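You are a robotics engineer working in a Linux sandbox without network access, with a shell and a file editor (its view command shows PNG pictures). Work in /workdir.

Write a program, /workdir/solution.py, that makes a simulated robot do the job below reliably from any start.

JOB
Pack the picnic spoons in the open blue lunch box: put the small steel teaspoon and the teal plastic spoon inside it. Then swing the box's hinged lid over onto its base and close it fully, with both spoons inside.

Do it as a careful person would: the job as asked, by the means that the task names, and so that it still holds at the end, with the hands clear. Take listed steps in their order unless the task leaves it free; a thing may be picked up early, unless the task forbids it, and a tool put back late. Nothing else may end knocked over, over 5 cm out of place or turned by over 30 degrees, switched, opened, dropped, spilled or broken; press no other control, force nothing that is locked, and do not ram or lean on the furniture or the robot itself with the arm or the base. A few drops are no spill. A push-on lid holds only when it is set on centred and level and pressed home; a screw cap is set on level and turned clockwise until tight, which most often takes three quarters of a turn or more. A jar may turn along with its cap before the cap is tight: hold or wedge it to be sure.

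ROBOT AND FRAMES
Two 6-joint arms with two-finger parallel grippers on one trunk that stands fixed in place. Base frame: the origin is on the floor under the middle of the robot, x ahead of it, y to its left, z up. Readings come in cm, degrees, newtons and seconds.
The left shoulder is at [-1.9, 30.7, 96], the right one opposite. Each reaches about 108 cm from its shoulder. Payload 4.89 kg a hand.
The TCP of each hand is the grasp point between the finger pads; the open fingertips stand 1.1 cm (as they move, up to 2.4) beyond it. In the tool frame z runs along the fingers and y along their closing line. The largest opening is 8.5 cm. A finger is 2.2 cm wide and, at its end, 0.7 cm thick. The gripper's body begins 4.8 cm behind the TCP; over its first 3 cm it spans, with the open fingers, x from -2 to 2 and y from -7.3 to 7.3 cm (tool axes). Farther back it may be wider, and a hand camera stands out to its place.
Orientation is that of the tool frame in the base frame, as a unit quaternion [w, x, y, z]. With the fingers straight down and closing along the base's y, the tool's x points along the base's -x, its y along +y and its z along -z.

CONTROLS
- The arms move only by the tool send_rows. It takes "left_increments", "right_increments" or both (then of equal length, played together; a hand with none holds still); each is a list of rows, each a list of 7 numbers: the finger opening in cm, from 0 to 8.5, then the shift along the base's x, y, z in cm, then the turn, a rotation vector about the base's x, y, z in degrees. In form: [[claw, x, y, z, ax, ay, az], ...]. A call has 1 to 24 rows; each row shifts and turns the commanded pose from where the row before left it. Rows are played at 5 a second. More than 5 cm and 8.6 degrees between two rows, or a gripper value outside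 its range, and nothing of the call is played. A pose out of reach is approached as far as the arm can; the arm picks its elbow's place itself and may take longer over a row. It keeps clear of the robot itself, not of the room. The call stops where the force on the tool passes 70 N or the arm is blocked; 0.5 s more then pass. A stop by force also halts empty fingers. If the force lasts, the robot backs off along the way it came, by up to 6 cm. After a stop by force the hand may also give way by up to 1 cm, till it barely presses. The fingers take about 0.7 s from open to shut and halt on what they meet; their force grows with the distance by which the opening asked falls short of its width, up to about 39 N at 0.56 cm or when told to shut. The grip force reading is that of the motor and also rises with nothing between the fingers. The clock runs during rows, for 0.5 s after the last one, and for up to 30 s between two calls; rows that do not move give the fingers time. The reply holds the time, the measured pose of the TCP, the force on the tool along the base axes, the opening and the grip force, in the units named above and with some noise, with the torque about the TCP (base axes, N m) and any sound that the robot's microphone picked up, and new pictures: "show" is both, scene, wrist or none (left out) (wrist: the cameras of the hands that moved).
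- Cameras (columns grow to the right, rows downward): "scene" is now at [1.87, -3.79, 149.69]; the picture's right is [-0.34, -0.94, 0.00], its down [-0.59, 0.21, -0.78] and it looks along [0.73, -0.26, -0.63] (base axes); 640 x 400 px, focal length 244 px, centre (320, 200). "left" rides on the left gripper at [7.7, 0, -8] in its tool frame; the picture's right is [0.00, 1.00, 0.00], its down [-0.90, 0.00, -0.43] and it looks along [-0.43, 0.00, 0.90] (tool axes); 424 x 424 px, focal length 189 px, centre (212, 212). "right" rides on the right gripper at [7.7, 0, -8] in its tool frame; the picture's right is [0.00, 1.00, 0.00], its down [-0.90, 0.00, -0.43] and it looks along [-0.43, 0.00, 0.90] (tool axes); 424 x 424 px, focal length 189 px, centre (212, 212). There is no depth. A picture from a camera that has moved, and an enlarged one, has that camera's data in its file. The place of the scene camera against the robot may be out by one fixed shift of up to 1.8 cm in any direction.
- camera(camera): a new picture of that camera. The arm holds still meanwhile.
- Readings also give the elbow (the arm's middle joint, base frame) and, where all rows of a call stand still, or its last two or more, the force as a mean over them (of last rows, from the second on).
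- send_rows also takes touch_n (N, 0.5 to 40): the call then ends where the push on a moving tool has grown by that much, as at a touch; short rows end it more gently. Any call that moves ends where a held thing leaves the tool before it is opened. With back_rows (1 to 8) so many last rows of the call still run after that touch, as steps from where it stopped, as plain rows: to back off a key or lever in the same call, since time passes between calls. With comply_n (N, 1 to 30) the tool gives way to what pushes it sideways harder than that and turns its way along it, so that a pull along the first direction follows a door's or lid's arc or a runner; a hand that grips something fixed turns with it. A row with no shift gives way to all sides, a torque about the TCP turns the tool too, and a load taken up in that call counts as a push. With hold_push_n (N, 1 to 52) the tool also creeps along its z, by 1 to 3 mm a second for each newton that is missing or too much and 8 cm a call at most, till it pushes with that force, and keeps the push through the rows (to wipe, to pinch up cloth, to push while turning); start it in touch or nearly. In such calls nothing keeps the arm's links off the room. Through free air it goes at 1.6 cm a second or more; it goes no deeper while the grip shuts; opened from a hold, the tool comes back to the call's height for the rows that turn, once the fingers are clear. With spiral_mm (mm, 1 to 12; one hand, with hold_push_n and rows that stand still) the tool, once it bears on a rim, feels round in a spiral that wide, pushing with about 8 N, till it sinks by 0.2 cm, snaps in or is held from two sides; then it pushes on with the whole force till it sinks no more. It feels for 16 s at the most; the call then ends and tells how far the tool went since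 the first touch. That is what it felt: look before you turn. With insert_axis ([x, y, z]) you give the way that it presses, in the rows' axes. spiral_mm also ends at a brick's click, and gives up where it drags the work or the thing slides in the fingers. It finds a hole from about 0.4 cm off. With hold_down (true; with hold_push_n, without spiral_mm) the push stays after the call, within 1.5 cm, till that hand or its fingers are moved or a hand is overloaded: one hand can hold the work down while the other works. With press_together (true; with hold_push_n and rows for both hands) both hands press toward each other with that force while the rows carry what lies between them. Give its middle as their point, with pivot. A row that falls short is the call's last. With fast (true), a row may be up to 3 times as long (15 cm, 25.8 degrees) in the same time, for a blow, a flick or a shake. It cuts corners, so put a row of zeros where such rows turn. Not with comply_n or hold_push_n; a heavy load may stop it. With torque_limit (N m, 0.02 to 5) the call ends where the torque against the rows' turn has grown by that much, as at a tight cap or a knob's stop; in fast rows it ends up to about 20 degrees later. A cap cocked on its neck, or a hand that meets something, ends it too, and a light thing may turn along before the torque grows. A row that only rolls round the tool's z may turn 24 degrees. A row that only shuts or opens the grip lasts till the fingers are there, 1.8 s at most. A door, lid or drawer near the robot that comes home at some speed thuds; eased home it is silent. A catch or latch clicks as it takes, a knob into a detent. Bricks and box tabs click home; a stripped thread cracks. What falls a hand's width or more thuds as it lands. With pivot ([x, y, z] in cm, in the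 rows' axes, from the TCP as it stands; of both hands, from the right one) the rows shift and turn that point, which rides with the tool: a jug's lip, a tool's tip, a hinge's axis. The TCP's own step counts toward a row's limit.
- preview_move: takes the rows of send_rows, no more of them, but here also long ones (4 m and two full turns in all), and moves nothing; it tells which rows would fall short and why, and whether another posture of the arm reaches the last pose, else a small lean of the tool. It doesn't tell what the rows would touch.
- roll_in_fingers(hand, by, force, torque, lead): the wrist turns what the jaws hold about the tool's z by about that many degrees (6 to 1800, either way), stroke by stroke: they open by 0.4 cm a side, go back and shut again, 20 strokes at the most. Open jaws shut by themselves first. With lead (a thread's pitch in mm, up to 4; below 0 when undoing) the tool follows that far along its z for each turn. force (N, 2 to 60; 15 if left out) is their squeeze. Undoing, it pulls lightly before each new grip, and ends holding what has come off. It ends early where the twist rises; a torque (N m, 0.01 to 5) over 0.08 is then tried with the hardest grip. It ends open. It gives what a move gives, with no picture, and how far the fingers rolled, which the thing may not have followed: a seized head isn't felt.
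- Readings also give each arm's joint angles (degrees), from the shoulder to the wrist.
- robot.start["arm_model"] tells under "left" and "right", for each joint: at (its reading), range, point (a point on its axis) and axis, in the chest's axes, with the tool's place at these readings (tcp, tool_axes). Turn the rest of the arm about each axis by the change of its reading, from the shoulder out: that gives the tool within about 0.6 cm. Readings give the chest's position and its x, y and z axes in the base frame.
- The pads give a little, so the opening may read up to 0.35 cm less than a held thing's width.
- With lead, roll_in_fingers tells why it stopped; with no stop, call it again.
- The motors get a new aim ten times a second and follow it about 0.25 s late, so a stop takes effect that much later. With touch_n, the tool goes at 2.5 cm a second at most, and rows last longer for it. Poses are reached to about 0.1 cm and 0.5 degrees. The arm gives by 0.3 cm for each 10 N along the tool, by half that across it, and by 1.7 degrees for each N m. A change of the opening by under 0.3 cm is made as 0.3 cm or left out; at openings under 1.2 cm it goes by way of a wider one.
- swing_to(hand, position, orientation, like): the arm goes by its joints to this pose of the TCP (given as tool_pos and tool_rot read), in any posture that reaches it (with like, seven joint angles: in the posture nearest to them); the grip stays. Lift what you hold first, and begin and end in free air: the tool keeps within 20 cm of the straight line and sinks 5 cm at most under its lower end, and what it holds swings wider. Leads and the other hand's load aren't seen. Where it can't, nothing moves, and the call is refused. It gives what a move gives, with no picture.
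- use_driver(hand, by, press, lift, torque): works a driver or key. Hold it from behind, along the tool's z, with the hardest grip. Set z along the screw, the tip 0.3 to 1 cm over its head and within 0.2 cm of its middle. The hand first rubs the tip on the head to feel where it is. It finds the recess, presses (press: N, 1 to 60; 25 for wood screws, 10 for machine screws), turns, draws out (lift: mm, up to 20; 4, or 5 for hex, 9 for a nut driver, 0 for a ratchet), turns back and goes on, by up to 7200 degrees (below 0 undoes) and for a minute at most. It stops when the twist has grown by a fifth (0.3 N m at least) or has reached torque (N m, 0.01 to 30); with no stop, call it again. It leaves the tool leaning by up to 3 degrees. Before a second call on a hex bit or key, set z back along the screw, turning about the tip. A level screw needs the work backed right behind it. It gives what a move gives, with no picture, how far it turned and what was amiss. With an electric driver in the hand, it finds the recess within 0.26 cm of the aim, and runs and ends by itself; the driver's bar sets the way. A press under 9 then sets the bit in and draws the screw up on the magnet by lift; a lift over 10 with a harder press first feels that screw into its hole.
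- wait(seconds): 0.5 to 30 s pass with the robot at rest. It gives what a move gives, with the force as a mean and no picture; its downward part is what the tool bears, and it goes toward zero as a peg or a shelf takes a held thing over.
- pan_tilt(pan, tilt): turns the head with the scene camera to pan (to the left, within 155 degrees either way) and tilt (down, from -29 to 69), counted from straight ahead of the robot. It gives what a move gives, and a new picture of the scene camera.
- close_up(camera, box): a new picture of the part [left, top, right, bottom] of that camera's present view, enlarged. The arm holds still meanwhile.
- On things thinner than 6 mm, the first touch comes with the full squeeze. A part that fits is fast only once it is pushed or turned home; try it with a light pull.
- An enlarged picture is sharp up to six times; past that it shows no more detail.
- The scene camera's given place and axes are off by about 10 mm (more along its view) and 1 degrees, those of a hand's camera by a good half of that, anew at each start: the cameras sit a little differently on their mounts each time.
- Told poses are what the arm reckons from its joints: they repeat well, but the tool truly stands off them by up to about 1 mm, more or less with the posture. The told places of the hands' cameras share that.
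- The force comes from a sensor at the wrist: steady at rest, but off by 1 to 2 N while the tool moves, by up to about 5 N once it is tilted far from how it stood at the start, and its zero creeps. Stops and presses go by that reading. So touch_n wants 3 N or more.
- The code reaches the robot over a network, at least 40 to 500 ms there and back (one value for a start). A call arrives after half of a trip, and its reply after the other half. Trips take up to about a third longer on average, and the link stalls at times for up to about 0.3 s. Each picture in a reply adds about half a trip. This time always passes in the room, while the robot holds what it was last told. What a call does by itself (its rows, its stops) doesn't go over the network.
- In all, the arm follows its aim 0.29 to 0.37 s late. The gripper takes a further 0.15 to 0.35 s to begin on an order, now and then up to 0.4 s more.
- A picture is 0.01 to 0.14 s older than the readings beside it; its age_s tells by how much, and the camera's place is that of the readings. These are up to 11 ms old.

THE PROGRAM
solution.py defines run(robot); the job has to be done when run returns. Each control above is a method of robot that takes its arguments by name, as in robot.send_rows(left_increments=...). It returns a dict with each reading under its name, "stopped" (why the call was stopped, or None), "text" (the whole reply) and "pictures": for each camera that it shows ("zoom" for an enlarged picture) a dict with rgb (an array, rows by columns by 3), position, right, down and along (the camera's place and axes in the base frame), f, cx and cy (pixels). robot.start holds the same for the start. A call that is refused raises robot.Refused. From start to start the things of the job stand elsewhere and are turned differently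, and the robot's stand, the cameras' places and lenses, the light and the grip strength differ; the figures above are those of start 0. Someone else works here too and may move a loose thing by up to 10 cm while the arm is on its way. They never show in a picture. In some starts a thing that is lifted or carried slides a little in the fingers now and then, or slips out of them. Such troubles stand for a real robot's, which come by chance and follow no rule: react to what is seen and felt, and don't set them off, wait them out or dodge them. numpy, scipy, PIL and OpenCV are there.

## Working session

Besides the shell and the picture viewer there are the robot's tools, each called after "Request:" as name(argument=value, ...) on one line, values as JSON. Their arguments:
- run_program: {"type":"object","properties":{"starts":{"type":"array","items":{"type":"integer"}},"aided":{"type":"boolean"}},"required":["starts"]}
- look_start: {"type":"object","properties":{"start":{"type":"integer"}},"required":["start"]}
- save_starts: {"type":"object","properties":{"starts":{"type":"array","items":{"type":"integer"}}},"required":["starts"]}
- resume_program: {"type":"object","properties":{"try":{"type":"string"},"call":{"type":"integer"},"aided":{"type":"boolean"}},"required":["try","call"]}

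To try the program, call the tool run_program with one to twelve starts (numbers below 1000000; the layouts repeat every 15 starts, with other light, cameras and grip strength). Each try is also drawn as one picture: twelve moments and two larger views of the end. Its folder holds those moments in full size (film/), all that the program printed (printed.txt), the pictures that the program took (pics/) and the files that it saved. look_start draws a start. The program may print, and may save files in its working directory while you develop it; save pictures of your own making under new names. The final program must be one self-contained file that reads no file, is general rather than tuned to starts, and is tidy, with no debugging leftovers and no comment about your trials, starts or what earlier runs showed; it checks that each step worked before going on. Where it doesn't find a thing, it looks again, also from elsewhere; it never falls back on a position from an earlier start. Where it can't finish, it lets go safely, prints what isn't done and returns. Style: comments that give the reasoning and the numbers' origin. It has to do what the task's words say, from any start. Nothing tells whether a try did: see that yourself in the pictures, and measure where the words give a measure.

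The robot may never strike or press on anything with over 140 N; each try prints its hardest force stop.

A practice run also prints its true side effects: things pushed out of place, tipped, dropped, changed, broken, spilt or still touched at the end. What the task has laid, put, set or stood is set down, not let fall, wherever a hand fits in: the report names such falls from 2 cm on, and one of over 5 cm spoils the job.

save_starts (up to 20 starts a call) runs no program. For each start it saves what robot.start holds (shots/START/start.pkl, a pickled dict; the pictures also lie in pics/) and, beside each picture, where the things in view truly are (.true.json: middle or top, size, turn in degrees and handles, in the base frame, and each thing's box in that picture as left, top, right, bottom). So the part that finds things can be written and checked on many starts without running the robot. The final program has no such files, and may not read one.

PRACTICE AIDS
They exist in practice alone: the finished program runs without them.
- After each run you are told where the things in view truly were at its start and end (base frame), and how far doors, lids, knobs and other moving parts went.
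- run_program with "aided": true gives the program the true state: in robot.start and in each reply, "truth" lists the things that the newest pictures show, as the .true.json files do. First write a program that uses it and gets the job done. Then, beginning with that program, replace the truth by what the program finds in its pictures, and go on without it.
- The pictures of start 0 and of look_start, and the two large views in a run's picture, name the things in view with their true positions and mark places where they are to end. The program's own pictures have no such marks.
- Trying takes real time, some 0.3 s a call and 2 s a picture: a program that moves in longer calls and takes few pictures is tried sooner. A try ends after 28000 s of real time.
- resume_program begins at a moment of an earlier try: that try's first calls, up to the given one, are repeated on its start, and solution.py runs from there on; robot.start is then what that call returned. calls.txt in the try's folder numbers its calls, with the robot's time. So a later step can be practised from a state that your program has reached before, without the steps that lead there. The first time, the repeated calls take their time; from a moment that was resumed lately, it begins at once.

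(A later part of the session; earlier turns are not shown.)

View /workdir/dev/mont_027.png

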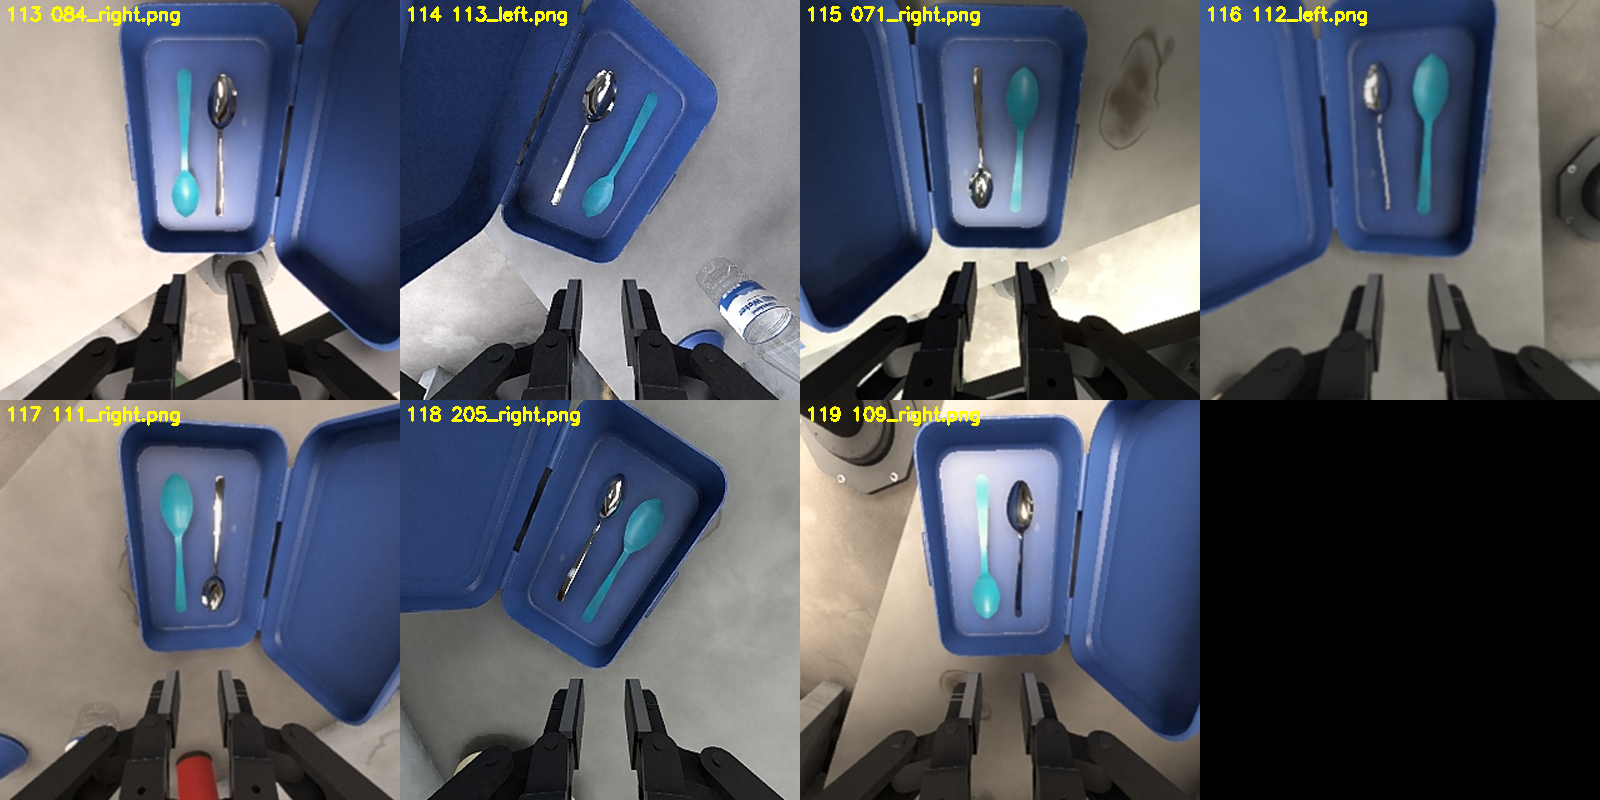

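View /workdir/dev/all.png

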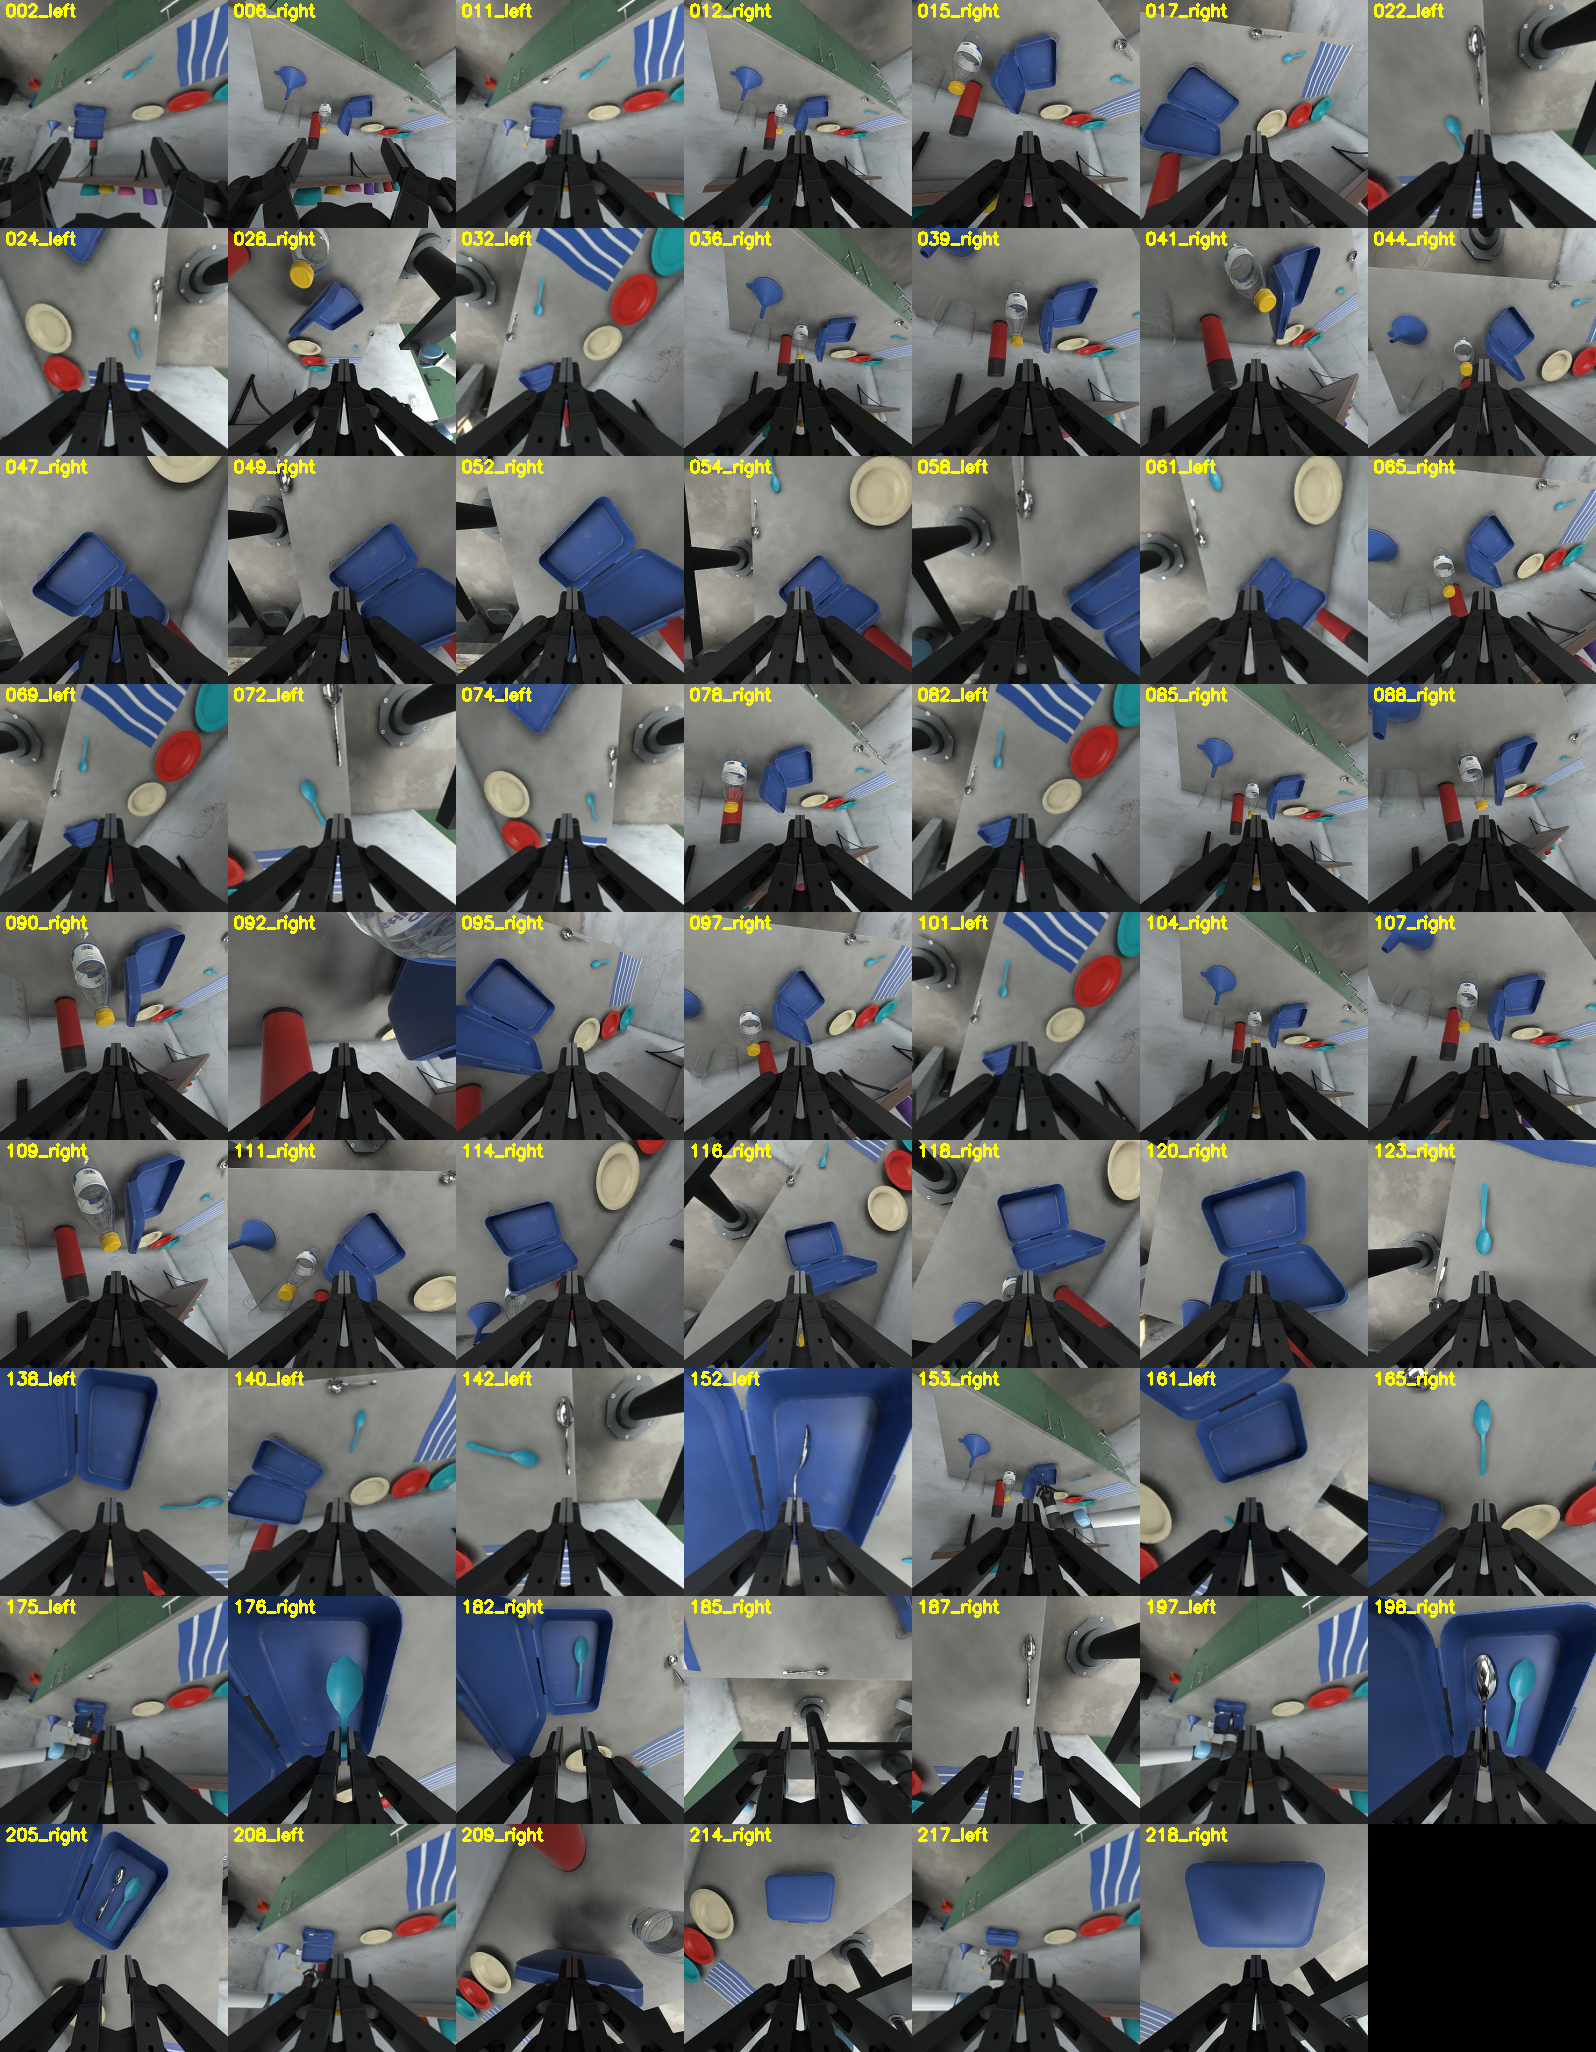

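```bash
cd /workdir/dev; cat p5_job.py
```

```text
# ---------------------------------------------------------------- the job

GOOD_OVERLAP = 0.85     # a right fit of the box gives over 0.9, a wrong one under 0.8
# Scores of a spoon's match. From afar it gets over 0.5, from close by mostly over 0.7; the shadow
# round a plate may get 0.6. In the box or on its rim nothing else gets 0.4.
FAIR_SCORE, GOOD_SCORE, SURE_SCORE = 0.4, 0.52, 0.68
USUAL_WAY = 60.0        # what getting into the box costs if nothing is in the way
RELAY_COST = 20.0       # a second grasp is worth sparing this many degrees of lean
HARD_PICK = 50.0        # the cost of 30 degrees of pitch; from here on a pinch is unsure
CARRY_STEP = 2.5        # cm a row; a spoon that slips at this speed flies on for about 1 cm
PRESS_LIMIT = 55.0      # a catch takes up to 40 N at its tab, so up to 50 N just behind it


class Job:
    def __init__(self, robot):
        self.arms = Arms(robot)
        self.room = None
        self.plan = None
        self.height_doubt = 10.0    # cm; shrinks once the counter is seen, and again once touched
        self.spoons = {}            # where each loose spoon was last seen or lost
        self.demand = {STEEL: SURE_SCORE, TEAL: SURE_SCORE}
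        self.random = np.random.default_rng(0)
        self.views = []
        self.packed = set()
        self.held = None            # the Grasp, while a spoon is in the fingers
        self.shut = False
        self.worker = "right"

    # ---- moving

    def balls(self, hand):
        if self.held and self.held.hand == hand:
            return self.held.balls()
        return hand_balls(self.arms.gap[hand])

    def travel(self, hand, goal):
        """Move through free air to the pose, with the other hand parked."""
        if hand != self.worker:
            self.route_to(self.worker, PARKED[self.worker])
            self.worker = hand
        self.route_to(hand, goal)

    def route_to(self, hand, goal):
        grasp = self.held if self.held and self.held.hand == hand else None
        for _ in range(3):
            start = self.arms.pose(hand)
            if stride(start, goal) < 0.4:
                return
            if start[2] < self.room.height + 4:     # a stop has left the fingers among the spoons
                self.arms.follow(hand, [backed_off(start, 2), backed_off(start, 3)], step=1.0)
                start = self.arms.pose(hand)
            cost, way = self.plan.route(hand, start, goal, self.balls(hand),
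                                        self.arms.balls(other(hand)), grasp)
            if not np.isfinite(cost):
                raise Setback(f"the {hand} hand has no clear way")
            self.arms.follow(hand, way[1:], step=CARRY_STEP if grasp else 4.0)
            if grasp:
                self.check_hold()
        if np.linalg.norm(goal[:3] - self.arms.pose(hand)[:3]) > 1:
            raise Setback(f"the {hand} hand did not get to its place")

    def check_hold(self):
        """Either handle keeps the fingers at least 0.45 cm apart."""
        hand, kind = self.held.hand, self.held.kind
        if self.arms.opening(hand) < 0.25 or "left the tool" in str(self.arms.reading["stopped"]):
            self.note_lost()
            self.held = None
            raise Setback(f"the {kind.name} slipped out of the fingers")

    def note_lost(self):
        """The held spoon is to be looked for under the hand; no score marks that as a guess."""
        below = self.room.lying_at(self.arms.pose(self.held.hand)[:3])
        self.spoons[self.held.kind] = Spoon(self.held.kind, below, 0.0)

    # ---- looking

    def look(self, hand):
        """A new view from the hand, without the spoon in the fingers."""
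        view = self.arms.look(hand)
        self.views.append(view)
        if self.held:
            pose, balls = self.arms.pose(self.held.hand), self.held.spoon_balls()
            view.hide(pose[:3] + balls[:, :3] @ rotation_of(pose).T, balls[:, 3] + 0.5)
        return view

    def go_and_see(self, hands, points, ranges, near=None, whole_box=False):
        """Bring whichever of the hands does it best to look at the points, and name that hand."""
        options = [(*self.plan.viewpoint(hand, points, ranges,
                                         self.arms.pose(hand) if near is None else near,
                                         self.balls(hand), self.arms.gap[hand], whole_box), hand)
                   for hand in hands]
        cost, pose, hand = min(options, key=lambda option: option[0])
        if not np.isfinite(cost):
            raise Setback("no hand can look there")
        self.travel(hand, pose)
        return hand

    def furnish(self, views, box):
        """Set the room up from wide views, with the counter at the box's foot. True if done."""
        edge = find_front_edge(views, box.origin[2])
        if edge:
            self.room = Room(*edge, box.origin[2], box, find_bottle(views, box.origin[2]))
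            self.plan = Planner(self.room, self.spoons)
        return bool(edge)

    def survey(self):
        """Find counter, box and bottle from the parking places, or from others near them."""
        for hand in HANDS:
            self.arms.follow(hand, [PARKED[hand]])
            self.arms.calibrate(hand)
            self.arms.grip(hand, 0.0)
        for change in ([0, 0, 0, 0, 0, 0], [0, 0, 4, 0, 10, 0], [0, 0, 4, 0, -14, 0]):
            for hand in HANDS:
                self.arms.follow(hand, [PARKED[hand] + change])
            views = [self.look(hand) for hand in HANDS]
            box, overlap = find_box(views, USUAL_COUNTER_HEIGHT, self.height_doubt)
            if overlap > GOOD_OVERLAP - 0.1 and self.furnish(views, box):
                # The box's size in a nearer view gives the counter's height better.
                self.height_doubt = 1.5
                self.attempt(self.view_box, HANDS, [LID_OPEN])
                self.furnish(views, self.room.box)
                return
        raise CannotFinish("the open lunch box was not found on the counter")

    def refit_box(self, views, lids):
        """Take the box's place from these views if they show enough of it. True if they do."""
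        known = self.room.box
        for lid in lids:
            box, overlap = find_box(views, self.room.height, self.height_doubt, lid, known)
            if overlap > GOOD_OVERLAP and sum(len(outline_of(box, view)) for view in views) > 30:
                if box.lid < 20:    # a shut box looks the same from the front and from behind
                    box.yaw = known.yaw + wrap(2 * (box.yaw - known.yaw)) / 2
                self.room.box = box
                return True
        return False

    def view_box(self, hands, lids):
        """Find the box from above, from elsewhere if need be."""
        for ranges in ((36, 42), (48, 55)):
            points = self.room.box.shells()[:, ::7].reshape(-1, 3)
            hand = self.go_and_see(hands, points, ranges, whole_box=True)
            if self.refit_box([self.look(hand)], lids):
                return
        self.travel(hand, PARKED[hand])
        if not self.refit_box([self.look(hand) for hand in HANDS], lids):
            raise CannotFinish("the lunch box is lost from sight or has fallen over")

    def approach_box(self, plan, lids):
        """Go to the first of the poses that plan() gives with a hand. Return both once the box is
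        seen to stand where the plan has it; else find it and plan anew."""
        confirmed = False
        for _ in range(4):
            hand, poses = plan()
            self.travel(hand, poses[0])
            box = self.room.box
            if confirmed or all(outline_holds(box, self.look(eye)) for eye in HANDS):
                return hand, poses
            self.view_box([hand], lids)
            confirmed = np.linalg.norm(self.room.box.shells() - box.shells(), axis=-1).max() < 1.5
        raise Setback("the box keeps moving")

    def counter_point(self, y):
        """The middle of the counter's free strip at this distance to the left."""
        room = self.room
        point = room.edge + 18 * room.inward + y * np.cross(UP, room.inward)
        return np.append(point[:2], room.height + SPOON_MID_HEIGHT)

    def believed(self, spoon, demand):
        return spoon.score > (FAIR_SCORE if self.room.at_box(spoon) else demand)

    def search(self, kind, not_at):
        """Sweep the counter for a spoon, then what the box may hide, noting the other spoon on the
        way. No two sweeps are quite alike. After one in vain a weaker match will do."""
        areas = [(self.counter_point(y), 15, (40, 46)) for y in (12, -12, 34, -36)]
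        areas += [(self.room.box.place([x, y, SPOON_MID_HEIGHT]), 4, (28, 36, 44))
                  for x, y in ((-15, 6), (-15, -6), (0, 16), (0, -16), (13, 0), (0, 0))]
        for middle, half, ranges in areas:
            middle = middle + 2 * heading(self.random.uniform(0, 360))
            points = level_grid(middle, half, half).reshape(-1, 3)
            try:
                view = self.look(self.go_and_see(HANDS, points, ranges))
            except Setback:
                continue
            for sought in set(self.unpacked()) - set(self.spoons):
                spoon = find_spoon(view, sought, middle, half + 11, self.room, not_at)
                if self.believed(spoon, FAIR_SCORE):
                    self.spoons[sought] = spoon
            if kind in self.spoons:
                return
        self.demand[kind] = GOOD_SCORE
        raise Setback(f"the {kind.name} was not found")

    def take_stock(self):
        """Look into the box and note which spoons lie wholly on its floor."""
        for _ in range(3):
            before = self.room.box
            floor = level_grid(np.zeros(3), 1, 1).reshape(-1, 3) * [3.5, 7.5, 0] + 1.2 * UP
            hand = self.go_and_see(HANDS, before.place(floor), (26, 32))
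            view = self.look(hand)
            if not self.refit_box([view], [LID_OPEN]):
                self.view_box(HANDS, [LID_OPEN])
            elif np.linalg.norm(self.room.box.origin - before.origin) < 3:
                break
        box, self.packed = self.room.box, set()
        for kind in (STEEL, TEAL):
            spoon = find_spoon(view, kind, box.origin, 11, self.room)
            if self.believed(spoon, GOOD_SCORE):
                self.spoons[kind] = spoon
                if not spoon.on_rim and box.over_floor(spoon.ends()).all():
                    self.packed.add(kind)
                    del self.spoons[kind]

    # ---- the spoons

    def unpacked(self):
        return [kind for kind in (STEEL, TEAL) if kind not in self.packed]

    def bare_counter(self, spoon):
        """Spots on the counter between the spoon and the box, and a function that tells how much
        bare counter there is around points, were the spoon away. It is bare where two thirds of
        the views so far show grey; blue has no vote, as the lid may be in the way."""
        cell, halfway = 0.5, (spoon.middle + self.room.box.origin) / 2
        grid = level_grid(self.counter_point(halfway[1]), 36, cell)
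        bare = sum((seen & ~is_blue(rgb)) * np.where(is_grey(rgb), 1, -2)
                   for rgb, seen in (view.from_above(grid) for view in self.views)) > 0
        for lying in (spoon, *self.spoons.values()):
            away = np.linalg.norm(grid[:, :, None] - lying.spine(), axis=-1).min(-1)
            bare[away < (2.5 if lying.score else 7.0)] = lying.kind is spoon.kind
        spare = cell * ndimage.distance_transform_edt(np.pad(bare & self.room.on_counter(grid), 1))
        return (grid[::5, ::5].reshape(-1, 3),
                lambda points: sample(spare, 1 + (points - grid[0, 0])[..., 1::-1] / cell))

    def choose_move(self, spoon):
        """Straight into the box, unless that costs far more than a pick and a usual way there."""
        move = self.plan.safest(spoon, self.plan.into_box(spoon))
        if cost_of(move) > self.plan.pick_cost(spoon) + USUAL_WAY + RELAY_COST:
            relayed = self.plan.relay(spoon, *self.bare_counter(spoon))
            if cost_of(relayed) + RELAY_COST < cost_of(move):
                return relayed
        if move is None:
            raise Setback(f"no hand can take the {spoon.kind.name} where it lies")
        return move

    def slide(self, spoon):
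        """Draw the spoon to a better place under a fingertip. False if there is no way to."""
        plan = self.plan.slide(spoon, self.bare_counter(spoon)[1])
        if plan is None:
            return False
        arms, (hand, at, pose, shift) = self.arms, plan
        self.plan.tried[spoon.kind, at] += 1
        arms.grip(hand, 0.0)
        self.travel(hand, backed_off(pose, APPROACH))
        arms.follow(hand, [backed_off(pose, 2)], step=2.0)
        if arms.feel_down(hand, 3.0 + self.height_doubt):
            # The pad grips better than the counter. A spoon rocks down by about 2 mm under it,
            # so 4 mm more leave a push of 6 to 13 N.
            arms.rise(hand, -0.4)
            arms.follow(hand, [shifted(arms.pose(hand), shift)], step=0.6)
            self.spoons[spoon.kind] = replace(spoon, middle=spoon.middle + shift / 2, score=0.0)
        pose = arms.pose(hand)
        arms.follow(hand, [backed_off(pose, 2), backed_off(pose, CLEAR_HEIGHT)], step=2.0)
        return True

    def close_in(self, kind):
        """Find the spoon and look at it from close above, until two looks agree."""
        not_at = []
        for _ in range(10):
            if kind not in self.spoons:
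                self.search(kind, not_at)
            guess = self.spoons.pop(kind)
            # Best is the camera that is about to be there anyway.
            hands, near = HANDS, None
            for move in self.plan.into_box(guess)[:1]:
                hands = [move.grasp.hand]
                near = backed_off(move.grasp.pose(guess, move.pick_roll, PICK_GAP), APPROACH)
            hand = self.go_and_see(hands, guess.along(np.linspace(-8, 8, 5)),
                                   (22, 27) if guess.score else (32,), near)
            view = self.look(hand)
            spoon = find_spoon(view, kind, guess.middle, 13, self.room, not_at)
            agree = (guess.score and np.linalg.norm(spoon.middle - guess.middle) < 2
                     and abs(wrap(spoon.yaw - guess.yaw)) < 15)
            if self.believed(spoon, self.demand[kind] if agree else FAIR_SCORE):
                self.spoons[kind] = spoon
                if agree:
                    self.note_neighbour(view, spoon)
                    return spoon
            elif guess.score:
                not_at.append(guess.middle)
        raise Setback(f"the {kind.name} was not found")

    def note_neighbour(self, view, spoon):
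        for kind in set(self.unpacked()) - {spoon.kind}:
            neighbour = find_spoon(view, kind, spoon.middle, 13, self.room)
            if self.believed(neighbour, GOOD_SCORE):
                self.spoons[kind] = neighbour

    def pick(self, move, spoon):
        arms, hand = self.arms, move.grasp.hand
        pose = move.grasp.pose(spoon, move.pick_roll, PICK_GAP)
        arms.grip(hand, PICK_GAP)
        self.travel(hand, backed_off(pose, APPROACH))
        arms.follow(hand, [backed_off(pose, 2)], step=2.0)
        # The fingers feel for the ground, but under a leaning spoon there is only air.
        touched = arms.feel_down(hand, 2.0 if spoon.on_rim else 2.7 + self.height_doubt)
        error = arms.pose(hand)[2] - pose[2]
        if error < self.height_doubt + 0.4 and (touched or spoon.on_rim):
            # Upright pads slide freely 1.5 mm off the ground and still cover the handle. Rolled
            # ones shut along a slope, so they are set down lightly to end as low as can be.
            arms.rise(hand, 0.15 - 2.0 * np.sin(np.radians(min(abs(move.pick_roll), 8))))
            arms.grip(hand, 0.0)
        if not 0.3 < arms.opening(hand) < 1.6 or arms.gap[hand]:
            arms.rise(hand, 0.5)
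            arms.grip(hand, PICK_GAP)
            arms.follow(hand, [backed_off(pose, 2), backed_off(pose, APPROACH)], step=2.0)
            raise Setback(f"the fingers missed the {move.grasp.kind.name}")
        self.held = move.grasp
        if self.height_doubt > 0.3 and not spoon.on_rim:
            self.room.height += error
            self.height_doubt = 0.3
            move.way[:, 2] += error

    def carry(self, move):
        for poses, step in ((move.way[:1], 1.0), (move.way[1:], CARRY_STEP)):
            self.arms.follow(move.grasp.hand, poses, step)
            self.check_hold()

    def release(self):
        """Open just clear of the ground, which a leaning finger would else dig into, and rise."""
        hand, self.held = self.held.hand, None
        self.arms.rise(hand, 0.3)
        self.arms.grip(hand, RELEASE_GAP)
        self.arms.rise(hand, CLEAR_HEIGHT, step=1.0)

    def set_down(self, pose):
        """Lower the spoon until it lies at the pose, and let go."""
        arms, hand = self.arms, self.held.hand
        start = arms.pose(hand)[2]
        arms.feel_down(hand, start - pose[2] + 0.8)
        self.check_hold()
        if arms.pose(hand)[2] - pose[2] > 1.5:
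            arms.rise(hand, start + 1.5 - arms.pose(hand)[2], step=1.0)
            self.check_hold()
            raise Setback(f"the {self.held.kind.name} met something on the way down")
        self.release()

    def put_down(self, place, roll):
        if not place.on_rim:
            place = replace(place, middle=self.room.lying_at(place.middle))
        self.travel(self.held.hand, self.plan.hovering(self.held, place, roll))
        self.set_down(self.held.pose(place, roll, HELD_GAP))
        self.spoons[place.kind] = place

    def put_in_box(self, planned):
        """Set the spoon down in its lane, once the box is seen to be under it."""
        def over_lane():
            grasp = self.held
            place = min(self.plan.lanes(grasp.kind), key=lambda p: abs(wrap(p.yaw - planned.yaw)))
            cost, roll = self.plan.placing(grasp, place)
            if not np.isfinite(cost):
                raise Setback("the hand does not fit into the box like this")
            return grasp.hand, [self.plan.hovering(grasp, place, roll),
                                grasp.pose(place, roll, HELD_GAP)]

        _, (_, pose) = self.approach_box(over_lane, [LID_OPEN])
        self.set_down(pose)
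        self.spoons[planned.kind] = Spoon(planned.kind, self.room.lying_at(pose[:3]), 0.0)

    def pack(self, kind):
        """One go at getting this spoon into the box, by way of the counter if that is better.
        After a setback it goes back to where it lay, for a fresh grasp."""
        for _ in range(3):
            spoon = self.close_in(kind)
            if not spoon.on_rim and self.plan.pick_cost(spoon) > HARD_PICK and self.slide(spoon):
                continue
            move = self.choose_move(spoon)
            try:
                self.pick(move, spoon)
                self.carry(move)
                if self.room.at_box(move.place):
                    return self.put_in_box(move.place)
                self.put_down(move.place, move.place_roll)
            except Setback:
                self.plan.tried[move.grasp.style()] += 1
                if self.held:
                    self.put_down(spoon, move.pick_roll)
                raise

    # ---- the lid

    def swing_lid(self):
        hand, poses = self.approach_box(self.plan.lid_swing, [LID_OPEN])
        self.arms.follow(hand, poses[1:], step=1.0)
        self.arms.rise(hand, 5)

    def press_lid(self):
        """Press behind the catch in small steps until it takes. True if the lid is home."""
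        arms = self.arms
        hand, (_, pose) = self.approach_box(
            lambda: self.plan.lid_press({hand: arms.pose(hand) for hand in HANDS}), [0.0])
        pose[2] += self.room.height - self.room.box.origin[2]
        clicks = arms.clicks
        # Unlatched, the lid rests on the catch, 0.55 cm higher here than when it is home.
        if not arms.feel_down(hand, 7.5) or arms.pose(hand)[2] - pose[2] > 1.3:
            arms.rise(hand, 6)
            return False
        resting, pressed = arms.pose(hand)[2], 0.0
        # The arm gives 0.3 cm for 10 N, so each step adds 10 N at most.
        while arms.lift_force(hand) < PRESS_LIMIT - 8 and pressed < 4 and not arms.clicks > clicks:
            arms.send(hand, [[0, 0, -0.3, 0, 0, 0], [0] * 6, [0] * 6])
            pressed += 0.3
        arms.send(hand, [[0, 0, -0.2, 0, 0, 0], [0] * 6, [0] * 6])
        arms.rise(hand, pressed + 1.0, step=0.5)
        # A lid that has not caught springs back: feel how high it now lies.
        arms.feel_down(hand, 2.5)
        lying = arms.pose(hand)[2]
        arms.rise(hand, 6)
        return resting - lying > 0.3 or lying - pose[2] < 0.25

    def shut_lid(self):
        for hand in HANDS:
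            self.arms.grip(hand, 0.0)
        if self.room.box.lid > 60:
            self.swing_lid()
        self.room.box = replace(self.room.box, lid=0.0)
        self.view_box([self.worker], [0.0, LID_OPEN, 45.0])
        if self.room.box.lid > 60 or not self.press_lid():
            raise Setback("the lid is not shut yet")
        self.shut = True

    # ---- all of it

    def attempt(self, step, *arguments):
        try:
            step(*arguments)
        except Setback as setback:
            print(f"Trying again: {setback}.")
            self.let_go()

    def work(self):
        self.survey()
        goes = {STEEL: 0, TEAL: 0}
        while self.unpacked():
            # Taking turns lets the other spoon make room for one that gives trouble.
            kind = min(self.unpacked(), key=goes.get)
            goes[kind] += 1
            if goes[kind] > 8:
                raise CannotFinish(f"the {kind.name} could not be got into the box")
            self.attempt(self.pack, kind)
            self.attempt(self.take_stock)
        for _ in range(4):
            self.attempt(self.shut_lid)
            if self.shut:
                return
        raise CannotFinish("the lid would not shut")

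    def let_go(self):
        """Set a spoon that is still held down on whatever is under it."""
        if self.held:
            hand = self.held.hand
            self.arms.feel_down(hand, self.arms.pose(hand)[2] - self.room.height)
            self.note_lost()
            self.release()

    def withdraw(self):
        if self.room:
            self.let_go()
            try:
                self.route_to(self.worker, PARKED[self.worker])
            except (CannotFinish, Setback):
                self.arms.rise(self.worker, 8)


def run(robot):
    job = Job(robot)
    for step in (job.work, job.withdraw):
        try:
            step()
        except Exception as trouble:    # whatever it is, the hands still let go and withdraw
            print(f"Stopped: {trouble}.")
    undone = [f"the {kind.name} is not in the box" for kind in job.unpacked()]
    undone += [] if job.shut else ["the lid is not shut"]
    print("Not done: " + "; ".join(undone) + "." if undone
          else "Done: both spoons are in the lunch box and its lid is latched.")
```

```bash
cd /workdir/dev; cat p2_vision.py
```

```text
# ---------------------------------------------------------------- seeing

def fingertip(gap):
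    """How far the fingertips stand beyond the TCP. The fingers swing on 5.7 cm links, which
    gives the stated 1.1 cm when open and 2.4 cm when nearly shut."""
    return min(2.4, np.sqrt(5.7 ** 2 - (gap / 2 - 0.5) ** 2) - 3.2)


def sample(image, pixels):
    """Bilinear reading of an image at (column, row) places."""
    return ndimage.map_coordinates(image, [pixels[..., 1], pixels[..., 0]], order=1, mode="nearest")


def past_gripper(across, down, gap):
    """Whether a hand camera's ray, given by its tangents, misses the gripper. That fills a wedge
    at the foot of the picture; the bounds allow for the play of the camera's mount."""
    aside = np.abs(across) - 0.045 * gap
    return ((down < 0.04) | (aside > 0.16 + 0.3 * down)) & (down < 0.27 + 0.33 * aside)


class View:
    """A colour-balanced picture with its camera. gap is that of the fingers in the picture."""

    def __init__(self, picture, shift=0.0, gap=None):
        self.position = picture["position"] + shift
        self.axes = np.array([picture["right"], picture["down"], picture["along"]])
        self.focal = picture["f"]
        self.centre = np.array([picture["cx"], picture["cy"]]) - 0.5
        # Counter, floor and walls are grey: their median colour is the camera's cast.
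        rgb = cv2.GaussianBlur(picture["rgb"].astype(np.float32), (0, 0), 0.6)
        top = rgb.max(2)
        greyish = (top > 60) & (top - rgb.min(2) < 0.3 * top)
        self.rgb = rgb * (128 / np.median(rgb[greyish], 0) if greyish.sum() > 500 else 1)
        self.open = np.ones(top.shape, bool)
        if gap is not None:
            rows, columns = np.indices(top.shape)
            self.open = past_gripper((columns - self.centre[0]) / self.focal,
                                     (rows - self.centre[1]) / self.focal, gap)

    def discs(self, centres, radii):
        """The pixels that these balls cover."""
        cover = np.zeros(self.open.shape, np.uint8)
        depths = (centres - self.position) @ self.axes[2]
        for (x, y), radius, depth in zip(self.project(centres), radii, depths):
            if depth > radius:
                cv2.circle(cover, (int(x), int(y)), int(1.2 * self.focal * radius / depth), 1, -1)
        return cover > 0

    def cover(self, *shells):
        """The pixels that these convex bodies cover."""
        cover = np.zeros(self.open.shape, np.uint8)
        for shell in shells:
            corners = np.round(self.project(shell)).astype(np.int32)
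            cv2.fillConvexPoly(cover, cv2.convexHull(corners), 1)
        return cover > 0

    def hide(self, centres, radii):
        self.open &= ~self.discs(centres, radii)

    def project(self, points):
        local = (points - self.position) @ self.axes.T
        return self.centre + self.focal * local[..., :2] / np.maximum(local[..., 2:], 0.5)

    def at_height(self, pixels, z):
        """Where the rays through these pixels meet the level plane z."""
        flat = (np.asarray(pixels, float) - self.centre) / self.focal
        rays = flat @ self.axes[:2] + self.axes[2]
        return self.position + rays * (z - self.position[2]) / np.minimum(rays[..., 2:], -0.02)

    def sees(self, points):
        column, row = np.moveaxis(np.round(self.project(points)).astype(int), -1, 0)
        rows, columns = self.open.shape
        inside = (column > 1) & (column < columns - 2) & (row > 1) & (row < rows - 2)
        return inside & self.open[row.clip(0, rows - 1), column.clip(0, columns - 1)]

    def from_above(self, grid):
        """The picture redrawn on a grid of points, and where it shows anything."""
        pixels = self.project(grid).astype(np.float32)
        rgb = cv2.remap(self.rgb.astype(np.float32), pixels, None, cv2.INTER_LINEAR,
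                        borderMode=cv2.BORDER_REPLICATE)
        return rgb, self.sees(grid)


def level_grid(middle, half, cell):
    """Points of a level square; rows run along x and columns along y."""
    steps = np.arange(-round(half / cell), round(half / cell) + 1) * cell
    return middle + np.stack(np.meshgrid(steps, steps, [0.0], indexing="ij"), -1)[:, :, 0]


# Colour tests are ratios, so that shade and exposure drop out. Each threshold lies about
# half-way between grey and the thing's own colour.
def is_blue(rgb):
    return rgb[..., 2] - rgb[..., :2].max(-1) > 0.2 * rgb[..., 2] + 3


def is_teal(rgb):
    red, green, blue = np.moveaxis(rgb, -1, 0)
    return (green - red > 0.25 * green + 5) & (blue > 0.9 * green) & (blue < 1.4 * green)


def is_grey(rgb):
    return np.ptp(rgb, axis=-1) < 0.16 * rgb.max(-1) + 3


def is_green(rgb):
    return rgb[..., 1] - rgb[..., ::2].max(-1) > 0.12 * rgb[..., 1] + 2


def is_yellow(rgb):
    red, green, blue = np.moveaxis(rgb, -1, 0)
    return (green > 110) & (blue < 0.5 * green) & (red > green) & (red < 1.6 * green)


def mount_error(picture, tcp, rotation, gap):
    """How far a hand camera sits from its told place, in tool axes.

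    Each open pad is a block 2.2 cm wide, 0.7 cm thick and 3.75 cm long, with a light side
    toward the camera and a black inner face. The camera is shifted until the edges of both
    blocks fall on steps from dark to light."""
    tip, inner = fingertip(gap), gap / 2
    rear, outer = tip - 3.75, inner + 0.7
    edges = [((1.1, inner, rear), (1.1, inner, tip), (-0.25, 0, 0), (0, 0.15, 0)),
             ((-1.1, inner, rear), (-1.1, inner, tip - 0.3), (0.25, 0, 0), (-0.25, 0, 0)),
             ((-0.8, inner, tip), (0.9, inner, tip), (0, 0, -0.3), (0, 0, 0.3)),
             ((1.1, outer, rear), (1.1, outer, tip - 1.8), (0, 0.12, 0), (0, -0.12, 0)),
             ((1.1, inner, rear), (1.1, outer, rear), (0, 0, -0.12), (0, 0, 0.12))]
    pairs = np.concatenate([[np.linspace(a, b, 8) + dark, np.linspace(a, b, 8) + light]
                            for a, b, dark, light in edges], 1)
    pairs = np.concatenate([pairs, pairs * [1, -1, 1]], 1)
    view = View(picture)
    brightness = np.log(view.rgb.max(2) + 10)
    best = np.zeros(3)
    for span, count in ((1.8, 25), (0.2, 9)):
        shifts = best + np.array(list(product(np.linspace(-span, span, count), repeat=3)))
        points = (pairs[:, None] - shifts[:, None]) @ rotation.T + tcp
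        dark, light = sample(brightness, view.project(points))
        best = shifts[np.tanh(2 * (light - dark)).mean(1).argmax()]
    return best


def box_overlap(box, views):
    """Share of the drawn box and of the blue patches under it that the two have in common."""
    common = either = 0
    for view in views:
        drawn = view.cover(*box.shells()) & view.open
        hit = np.bincount(view.patches[drawn], minlength=len(view.patch_sizes))[1:]
        sizes = view.patch_sizes[1:]
        common += hit.sum()
        either += drawn.sum() + (sizes - hit)[hit > 0.2 * sizes].sum()
    return common / max(either, 1)


def outline_of(box, view):
    """Points of the box's visible outline, as weights on the corners of its two shells."""
    pixels = view.project(box.shells()).astype(np.float32)
    count, weights = pixels.shape[1], []
    for own in (0, 1):
        hull = cv2.convexHull(pixels[own], returnPoints=False)[:, 0] + own * count
        other = cv2.convexHull(pixels[1 - own])
        corners = pixels.reshape(-1, 2)
        for a, b in zip(hull, np.roll(hull, 1)):
            steps = min(int(np.linalg.norm(corners[a] - corners[b]) / 5) + 1, 60)
            for t in np.arange(steps) / steps:
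                x, y = corners[a] * (1 - t) + corners[b] * t
                if cv2.pointPolygonTest(other, (float(x), float(y)), True) < -2:
                    weights.append(np.zeros(2 * count))
                    weights[-1][[a, b]] = 1 - t, t
    weights = np.reshape(weights, (-1, 2 * count))
    points = weights @ box.shells().reshape(-1, 3)
    # The slot at the hinge is too narrow to count on as an edge.
    off_hinge = np.linalg.norm((box.local(points) - HINGE)[:, ::2], axis=1) > 1
    return weights[view.sees(points) & off_hinge]


def mark_blue(view):
    """Note in the view its blue patches, and each pixel's signed distance from their edge."""
    blue = ndimage.binary_fill_holes(is_blue(view.rgb))
    view.off_blue = np.where(blue, 0.5 - ndimage.distance_transform_edt(blue),
                             ndimage.distance_transform_edt(~blue) - 0.5)
    view.patches = ndimage.label(blue & view.open)[0]
    view.patch_sizes = np.bincount(view.patches.ravel())


def outline_holds(box, view):
    """Whether the view, for all that it shows of the box, has it in this place. Within a
    centimetre, three quarters or more of its outline lie on the blue's edge."""
    mark_blue(view)
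    points = outline_of(box, view) @ box.shells().reshape(-1, 3)
    cm_per_pixel = (points - view.position) @ view.axes[2] / view.focal
    off = sample(view.off_blue, view.project(points)) * cm_per_pixel
    return len(points) < 20 or np.mean(np.abs(off) < 1.0) > 0.7


def fit_box(box, views, height_doubt):
    """Move the box until its outline lies on the edge of the blue."""
    def build(x):
        return Box(x[:3].copy(), x[3], x[4])

    x = first = np.array([*box.origin, box.yaw, box.lid])
    for tolerance in (8, 3, 1):     # pixels; farther outliers are things in front or behind
        outlines = [outline_of(build(x), view) for view in views]

        def misfit(x):
            corners = build(x).shells().reshape(-1, 3)
            gaps = [sample(v.off_blue, v.project(w @ corners)) for v, w in zip(views, outlines)]
            gaps = np.concatenate(gaps) / tolerance
            return np.append(np.sign(gaps) * np.sqrt(np.log1p(gaps ** 2)),
                             [3 * (x[2] - first[2]) / height_doubt, 0.3 * (x[4] - first[4])])

        x = optimize.least_squares(misfit, x, x_scale=[1, 1, 1, 5, 5], max_nfev=15).x
    return build(x)


def find_box(views, height, height_doubt, lid=LID_OPEN, expected=None):
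    """The box in these views with its overlap, 1 being a perfect match."""
    for view in views:
        mark_blue(view)

    def best_fit(guesses):
        boxes = [fit_box(guess, views, height_doubt) for guess in guesses]
        return max(((box, box_overlap(box, views)) for box in boxes), key=lambda found: found[1],
                   default=(None, 0.0))

    if expected is not None:
        box, overlap = best_fit([replace(expected, lid=lid)])
        if overlap > 0.9:
            return box, overlap
    # Try every big blue patch in every turn. Cloth, funnel and bucket have other outlines.
    guesses = []
    for view in views:
        for patch in 1 + np.argsort(-view.patch_sizes[1:])[:3]:
            pixel = np.argwhere(view.patches == patch).mean(0)[::-1]
            for yaw in range(0, 360, 15):
                box = Box(np.array([0, 0, height]), yaw, lid)
                middle = box.shells().mean((0, 1))
                box.origin = box.origin + view.at_height(pixel, middle[2]) - middle
                guesses.append(box)
    guesses.sort(key=lambda box: -box_overlap(box, views))
    return best_fit(guesses[:8])


def spoon_stencils(kind, yaw, cell):
    """Averaging kernels for a spoon's bowl, its handle and the bare ground on either side. The
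    bowl's is a fifth too narrow, as a spoon may also rest rolled to one side."""
    grid = level_grid(np.zeros(3), kind.length / 2 + 1.6, cell)
    along, aside = grid @ heading(yaw), grid @ heading(yaw + 90)
    half, neck = kind.length / 2, kind.length / 2 - kind.bowl_length
    ahead = (along - (half + neck) / 2) * kind.bowl_width / kind.bowl_length
    off_bowl, off_core = (np.hypot(ahead, aside / share) - kind.bowl_width / 2
                          for share in (1, 0.8))
    width = np.interp(along, [-half, neck], [kind.end_width, kind.neck_width])
    off_handle = np.maximum(np.abs(aside) - width / 2, np.maximum(-half - along, along - neck))
    ground = np.clip(1 - np.abs(np.minimum(off_bowl, off_handle) - 1.0) / 0.6, 0, 1)
    parts = (np.clip(0.5 - off_core / cell, 0, 1), np.clip(0.5 - off_handle / cell, 0, 1),
             ground * (aside > 0), ground * (aside <= 0))
    return [(part / part.sum()).astype(np.float32) for part in parts]


def grown(mask, cells):
    return mask.any() & (ndimage.distance_transform_edt(~mask) <= cells)


def around(image, mask, cell):
    """The median of the masked part over 5 cm, which is that of the ground and not of a spoon."""
    nearest = ndimage.distance_transform_edt(~mask, return_indices=True)[1]
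    image = image[tuple(nearest)].clip(0, 255).astype(np.uint8)
    return cv2.medianBlur(image, int(2.5 / cell) * 2 + 1).astype(float)


def box_maps(view, box, grid):
    """Where on the grid the picture has the box, the slot at its hinge, and its flat floor."""
    base, lid = box.shells()
    floor = view.cover(box.place(rounded_ring(*FLOOR_HALF - 0.3, 2.0, FLOOR_HEIGHT)))
    floor &= view.cover(box.place(rounded_ring(6.3, 9.8, 2.3, RIM_HEIGHT))) & ~view.cover(lid)
    hinge = box.place(HINGE + np.outer(np.linspace(-11, 11, 45), [0, 1, 0]))
    return [sample(cover * 1.0, view.project(grid)) > 0.5
            for cover in (view.cover(base, lid), view.discs(hinge, [0.7] * len(hinge)), floor)]


def spoon_evidence(view, kind, grid, cell, room):
    """Three maps over the grid: how much each point is like this spoon's stuff and how little
    like bare ground, both from 0 to 1, and the logarithm of the counter's brightness. The edges
    of box and counter count neither for a spoon nor against one."""
    rgb, seen = view.from_above(grid)
    surface, teal, shade = room.on_counter(grid), is_teal(rgb), np.zeros(seen.shape)
    evidence = clutter = teal
    if kind is STEEL:
        disc, off_teal = np.ones((round(0.2 / cell) * 2 + 1,) * 2), ~grown(teal, 0.4 / cell)
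        drawn, slot, floor = box_maps(view, room.box, grid)
        tint = 255 * (rgb[..., 2] - rgb[..., :2].max(-1)) / (rgb[..., 2] + 20)
        blue = (tint > 25) & grown(drawn, 1.5 / cell)       # the box has over 50, the counter 0
        on_box = ~grown(~grown(blue, 2.5 / cell), 2.6 / cell) & ~grown(~drawn, 0.3 / cell)
        off_box = surface & ~grown(blue | on_box, 0.3 / cell)
        # Steel mirrors the room, so it is far darker or lighter than its ground and changes
        # sharply from point to point. The counter's own grain stays under 25 % and 10 %, that of
        # the box's floor under 12 %; the 10 added keep the noise in deep shade under that, too.
        light = rgb.mean(2).clip(0, 245) + 10
        counter = around(light, off_box & seen, cell).clip(10)
        apart = 3 * np.abs(light / counter - 1) - 0.75
        sharp = 8 * cv2.morphologyEx(light, cv2.MORPH_GRADIENT, disc) / counter - 0.75
        against_counter = np.maximum(apart, sharp).clip(0, 1) * (off_box & off_teal)
        apart = 5 * np.abs(light / around(light, floor & off_teal & seen, cell).clip(10) - 1) - 0.6
        # The box's walls are lit unevenly; there steel shows only by lacking the blue.
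        lacking = 2 - 2.5 * tint / around(tint, blue, cell).clip(25)
        against_box = np.maximum(lacking, apart * floor).clip(0, 1) * (on_box & ~slot & off_teal)
        # Its flanks, about 2 mm wide, mirror the box and are added. Colour beside it on the
        # counter means cloth or plates.
        evidence = np.maximum(cv2.dilate(against_box, disc), against_counter)
        clutter = np.maximum(against_box + against_counter,
                             0.8 * (off_box & off_teal & ~is_grey(rgb)))
        shade = np.log(counter)
    return np.float32([evidence * seen * surface, np.where(seen, clutter, 0.4) * surface, shade])


def match_spoon(view, guess, half, cell, turns, room, not_at=()):
    """The best match of a spoon's outline in the guess's plane: within half cm of it, and turned
    from it by one of these angles."""
    kind, offsets = guess.kind, level_grid(np.zeros(3), half + guess.kind.length / 2 + 1.6, cell)
    grid = guess.middle + offsets @ guess.axes().T
    allowed = room.on_counter(grid) & (np.abs(offsets).max(-1) <= half)
    for place in not_at:
        allowed &= np.linalg.norm(grid - place, axis=-1) > 5
    best, outside = replace(guess, score=0.0), past_rim(room.box.local(grid)) > 0
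    evidence, clutter, shade = spoon_evidence(view, kind, grid, cell, room)
    for angle in turns:
        bowl, handle, left, right = spoon_stencils(kind, angle, cell)
        bowl, handle, left, right, step = (
            cv2.filter2D(image, -1, stencil) for image, stencil in
            ((evidence, bowl), (evidence, handle), (clutter, left), (clutter, right),
             (shade, left - right)))
        # The geometric mean wants both parts, for a stain has no handle and a line no bowl.
        # A step in the counter's brightness from side to side marks the edge of something else.
        score = np.maximum(bowl, 0) ** 0.6 * np.maximum(handle, 0) ** 0.4
        score = allowed * (score - np.maximum(left, right) - outside * np.abs(step) / 2)
        peak = np.unravel_index(score.argmax(), score.shape)
        if score[peak] > best.score:
            best = guess.laid(grid[peak], guess.axes() @ heading(angle), score=score[peak])
    return best


def rim_poses(flat, line, crossings, room):
    """How a spoon that is seen along this line on the ground may rest on the rim at these points:
    with an end on the ground, or on two walls. Its centre of mass, 0 to 2 cm ahead of the middle,
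    must lie between the two. Steeper than 45 degrees it would slide."""
    half, poses = flat.kind.length / 2, []
    for rest, foot, low in product(crossings, map(room.lying_at, line), (half - 0.5, 0.5 - half)):
        if max(abs(low - 1) - 1, 5) < np.linalg.norm(foot - rest) < abs(low) + half:
            way = unit(foot - rest) * np.sign(low)
            poses.append(flat.laid(foot - low * way, way, on_rim=True))
    for a, b in permutations(crossings, 2):
        way = unit(b - a)
        poses += [flat.laid(a + shift * way, way, on_rim=True)
                  for shift in np.arange(max(np.linalg.norm(b - a) - half, -2), half, 0.3)
                  if shift < np.linalg.norm(b - a)]
    return poses


def in_space(flat, view, room):
    """The match on the ground as it is or, if the spoon is seen across the box's rim, that of its
    possible poses which is as wide, all along its line, as the picture shows it."""
    box, steps = room.box, np.arange(-70, 71) * 0.2
    line = flat.along(steps)
    at_rim = view.at_height(view.project(line), room.height + RIM_HEIGHT + 0.3)
    inside = past_rim(box.local(at_rim)) < 0
    if box.over_floor(flat.ends()).all() or not inside[np.abs(steps) < 8].any():
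        return flat
    grid = flat.middle + level_grid(np.zeros(3), 14, 0.2) @ flat.axes().T
    evidence = spoon_evidence(view, flat.kind, grid, 0.2, room)[0]
    widths = 0.2 * evidence[:, np.abs(steps) < 2].sum(1)
    # What also shows beside that strip is the wall's shadow, and tells nothing.
    weights = view.sees(line) * (1 - evidence[:, np.abs(np.abs(steps) - 2.4) < 0.5].max(1))
    # Behind a wall a spoon may meet the rim in the picture too, but doesn't show beyond it.
    if (widths[inside] > 0.5).sum() < 5:
        return flat
    own = np.linspace(-0.5, 0.5, 29) * flat.kind.length

    def misfit(spoon):
        points = spoon.along(own)
        larger = (view.position[2] - flat.middle[2]) / (view.position[2] - points[:, 2:])
        seen_at = (view.position + larger * (points - view.position) - flat.middle) @ flat.axes()
        order = seen_at[:, 0].argsort()
        drawn = flat.kind.width(own) * larger[:, 0] + 0.3       # blur widens it by 3 mm
        drawn = np.interp(steps, seen_at[order, 0], drawn[order], 0, 0)
        return np.abs(drawn - widths) @ weights

    poses = rim_poses(flat, line, at_rim[1:][np.diff(inside)], room)
    poses += [flat] * int(past_rim(box.local(flat.ends())).max() < 0)
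    return match_spoon(view, min(poses, key=misfit, default=flat), 0.8, 0.1, range(-4, 5), room)


def find_spoon(view, kind, near, half, room, not_at=()):
    """Search coarsely in all turns, then finely around the best match."""
    rough = match_spoon(view, Spoon(kind, room.lying_at(near), 0.0), half, 0.2, range(0, 360, 6),
                        room, not_at)
    if not rough.score:
        return rough
    rough.middle = room.lying_at(rough.middle)
    return in_space(match_spoon(view, rough, 0.8, 0.1, range(-5, 6), room), view, room)


def find_front_edge(views, height):
    """The counter's front edge as a point on it and the level direction toward the wall.
    It runs above the green cupboard, whose top the worktop's 3 cm hide."""
    points = []
    for view in views:
        green = ndimage.binary_opening(is_green(view.rgb) & view.open, iterations=2)
        for column in range(0, green.shape[1], 6):
            rows = np.flatnonzero(green[:-8, column])
            if len(rows) > 4 and view.open[rows[-1] + 6, column]:
                points.append(view.at_height([column, rows[-1] + 0.5], height - 3))
    if len(points) < 20:
        return None
    slope, x = stats.theilslopes(*np.array(points).T[:2])[:2]
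    return np.array([x, 0, height]), np.array([1, -slope, 0]) / np.hypot(1, slope)


def find_bottle(views, height):
    """The top of the water bottle, the one tall thing near the box, by its yellow cap."""
    caps = []
    for view in views:
        patches, count = ndimage.label(is_yellow(view.rgb) & view.open)
        for patch in range(1, count + 1):
            pixels = np.argwhere(patches == patch)[:, ::-1]
            cap = view.at_height(pixels.mean(0), height + BOTTLE_HEIGHT)
            away = np.linalg.norm(cap - view.position)
            width = np.sqrt(len(pixels)) * away / view.focal
            if away < 90 and 1.2 < width < 5.5:     # the cap is 3.2 cm across
                caps.append((away, cap))
    return min(caps, key=lambda found: found[0])[1] if caps else None
```

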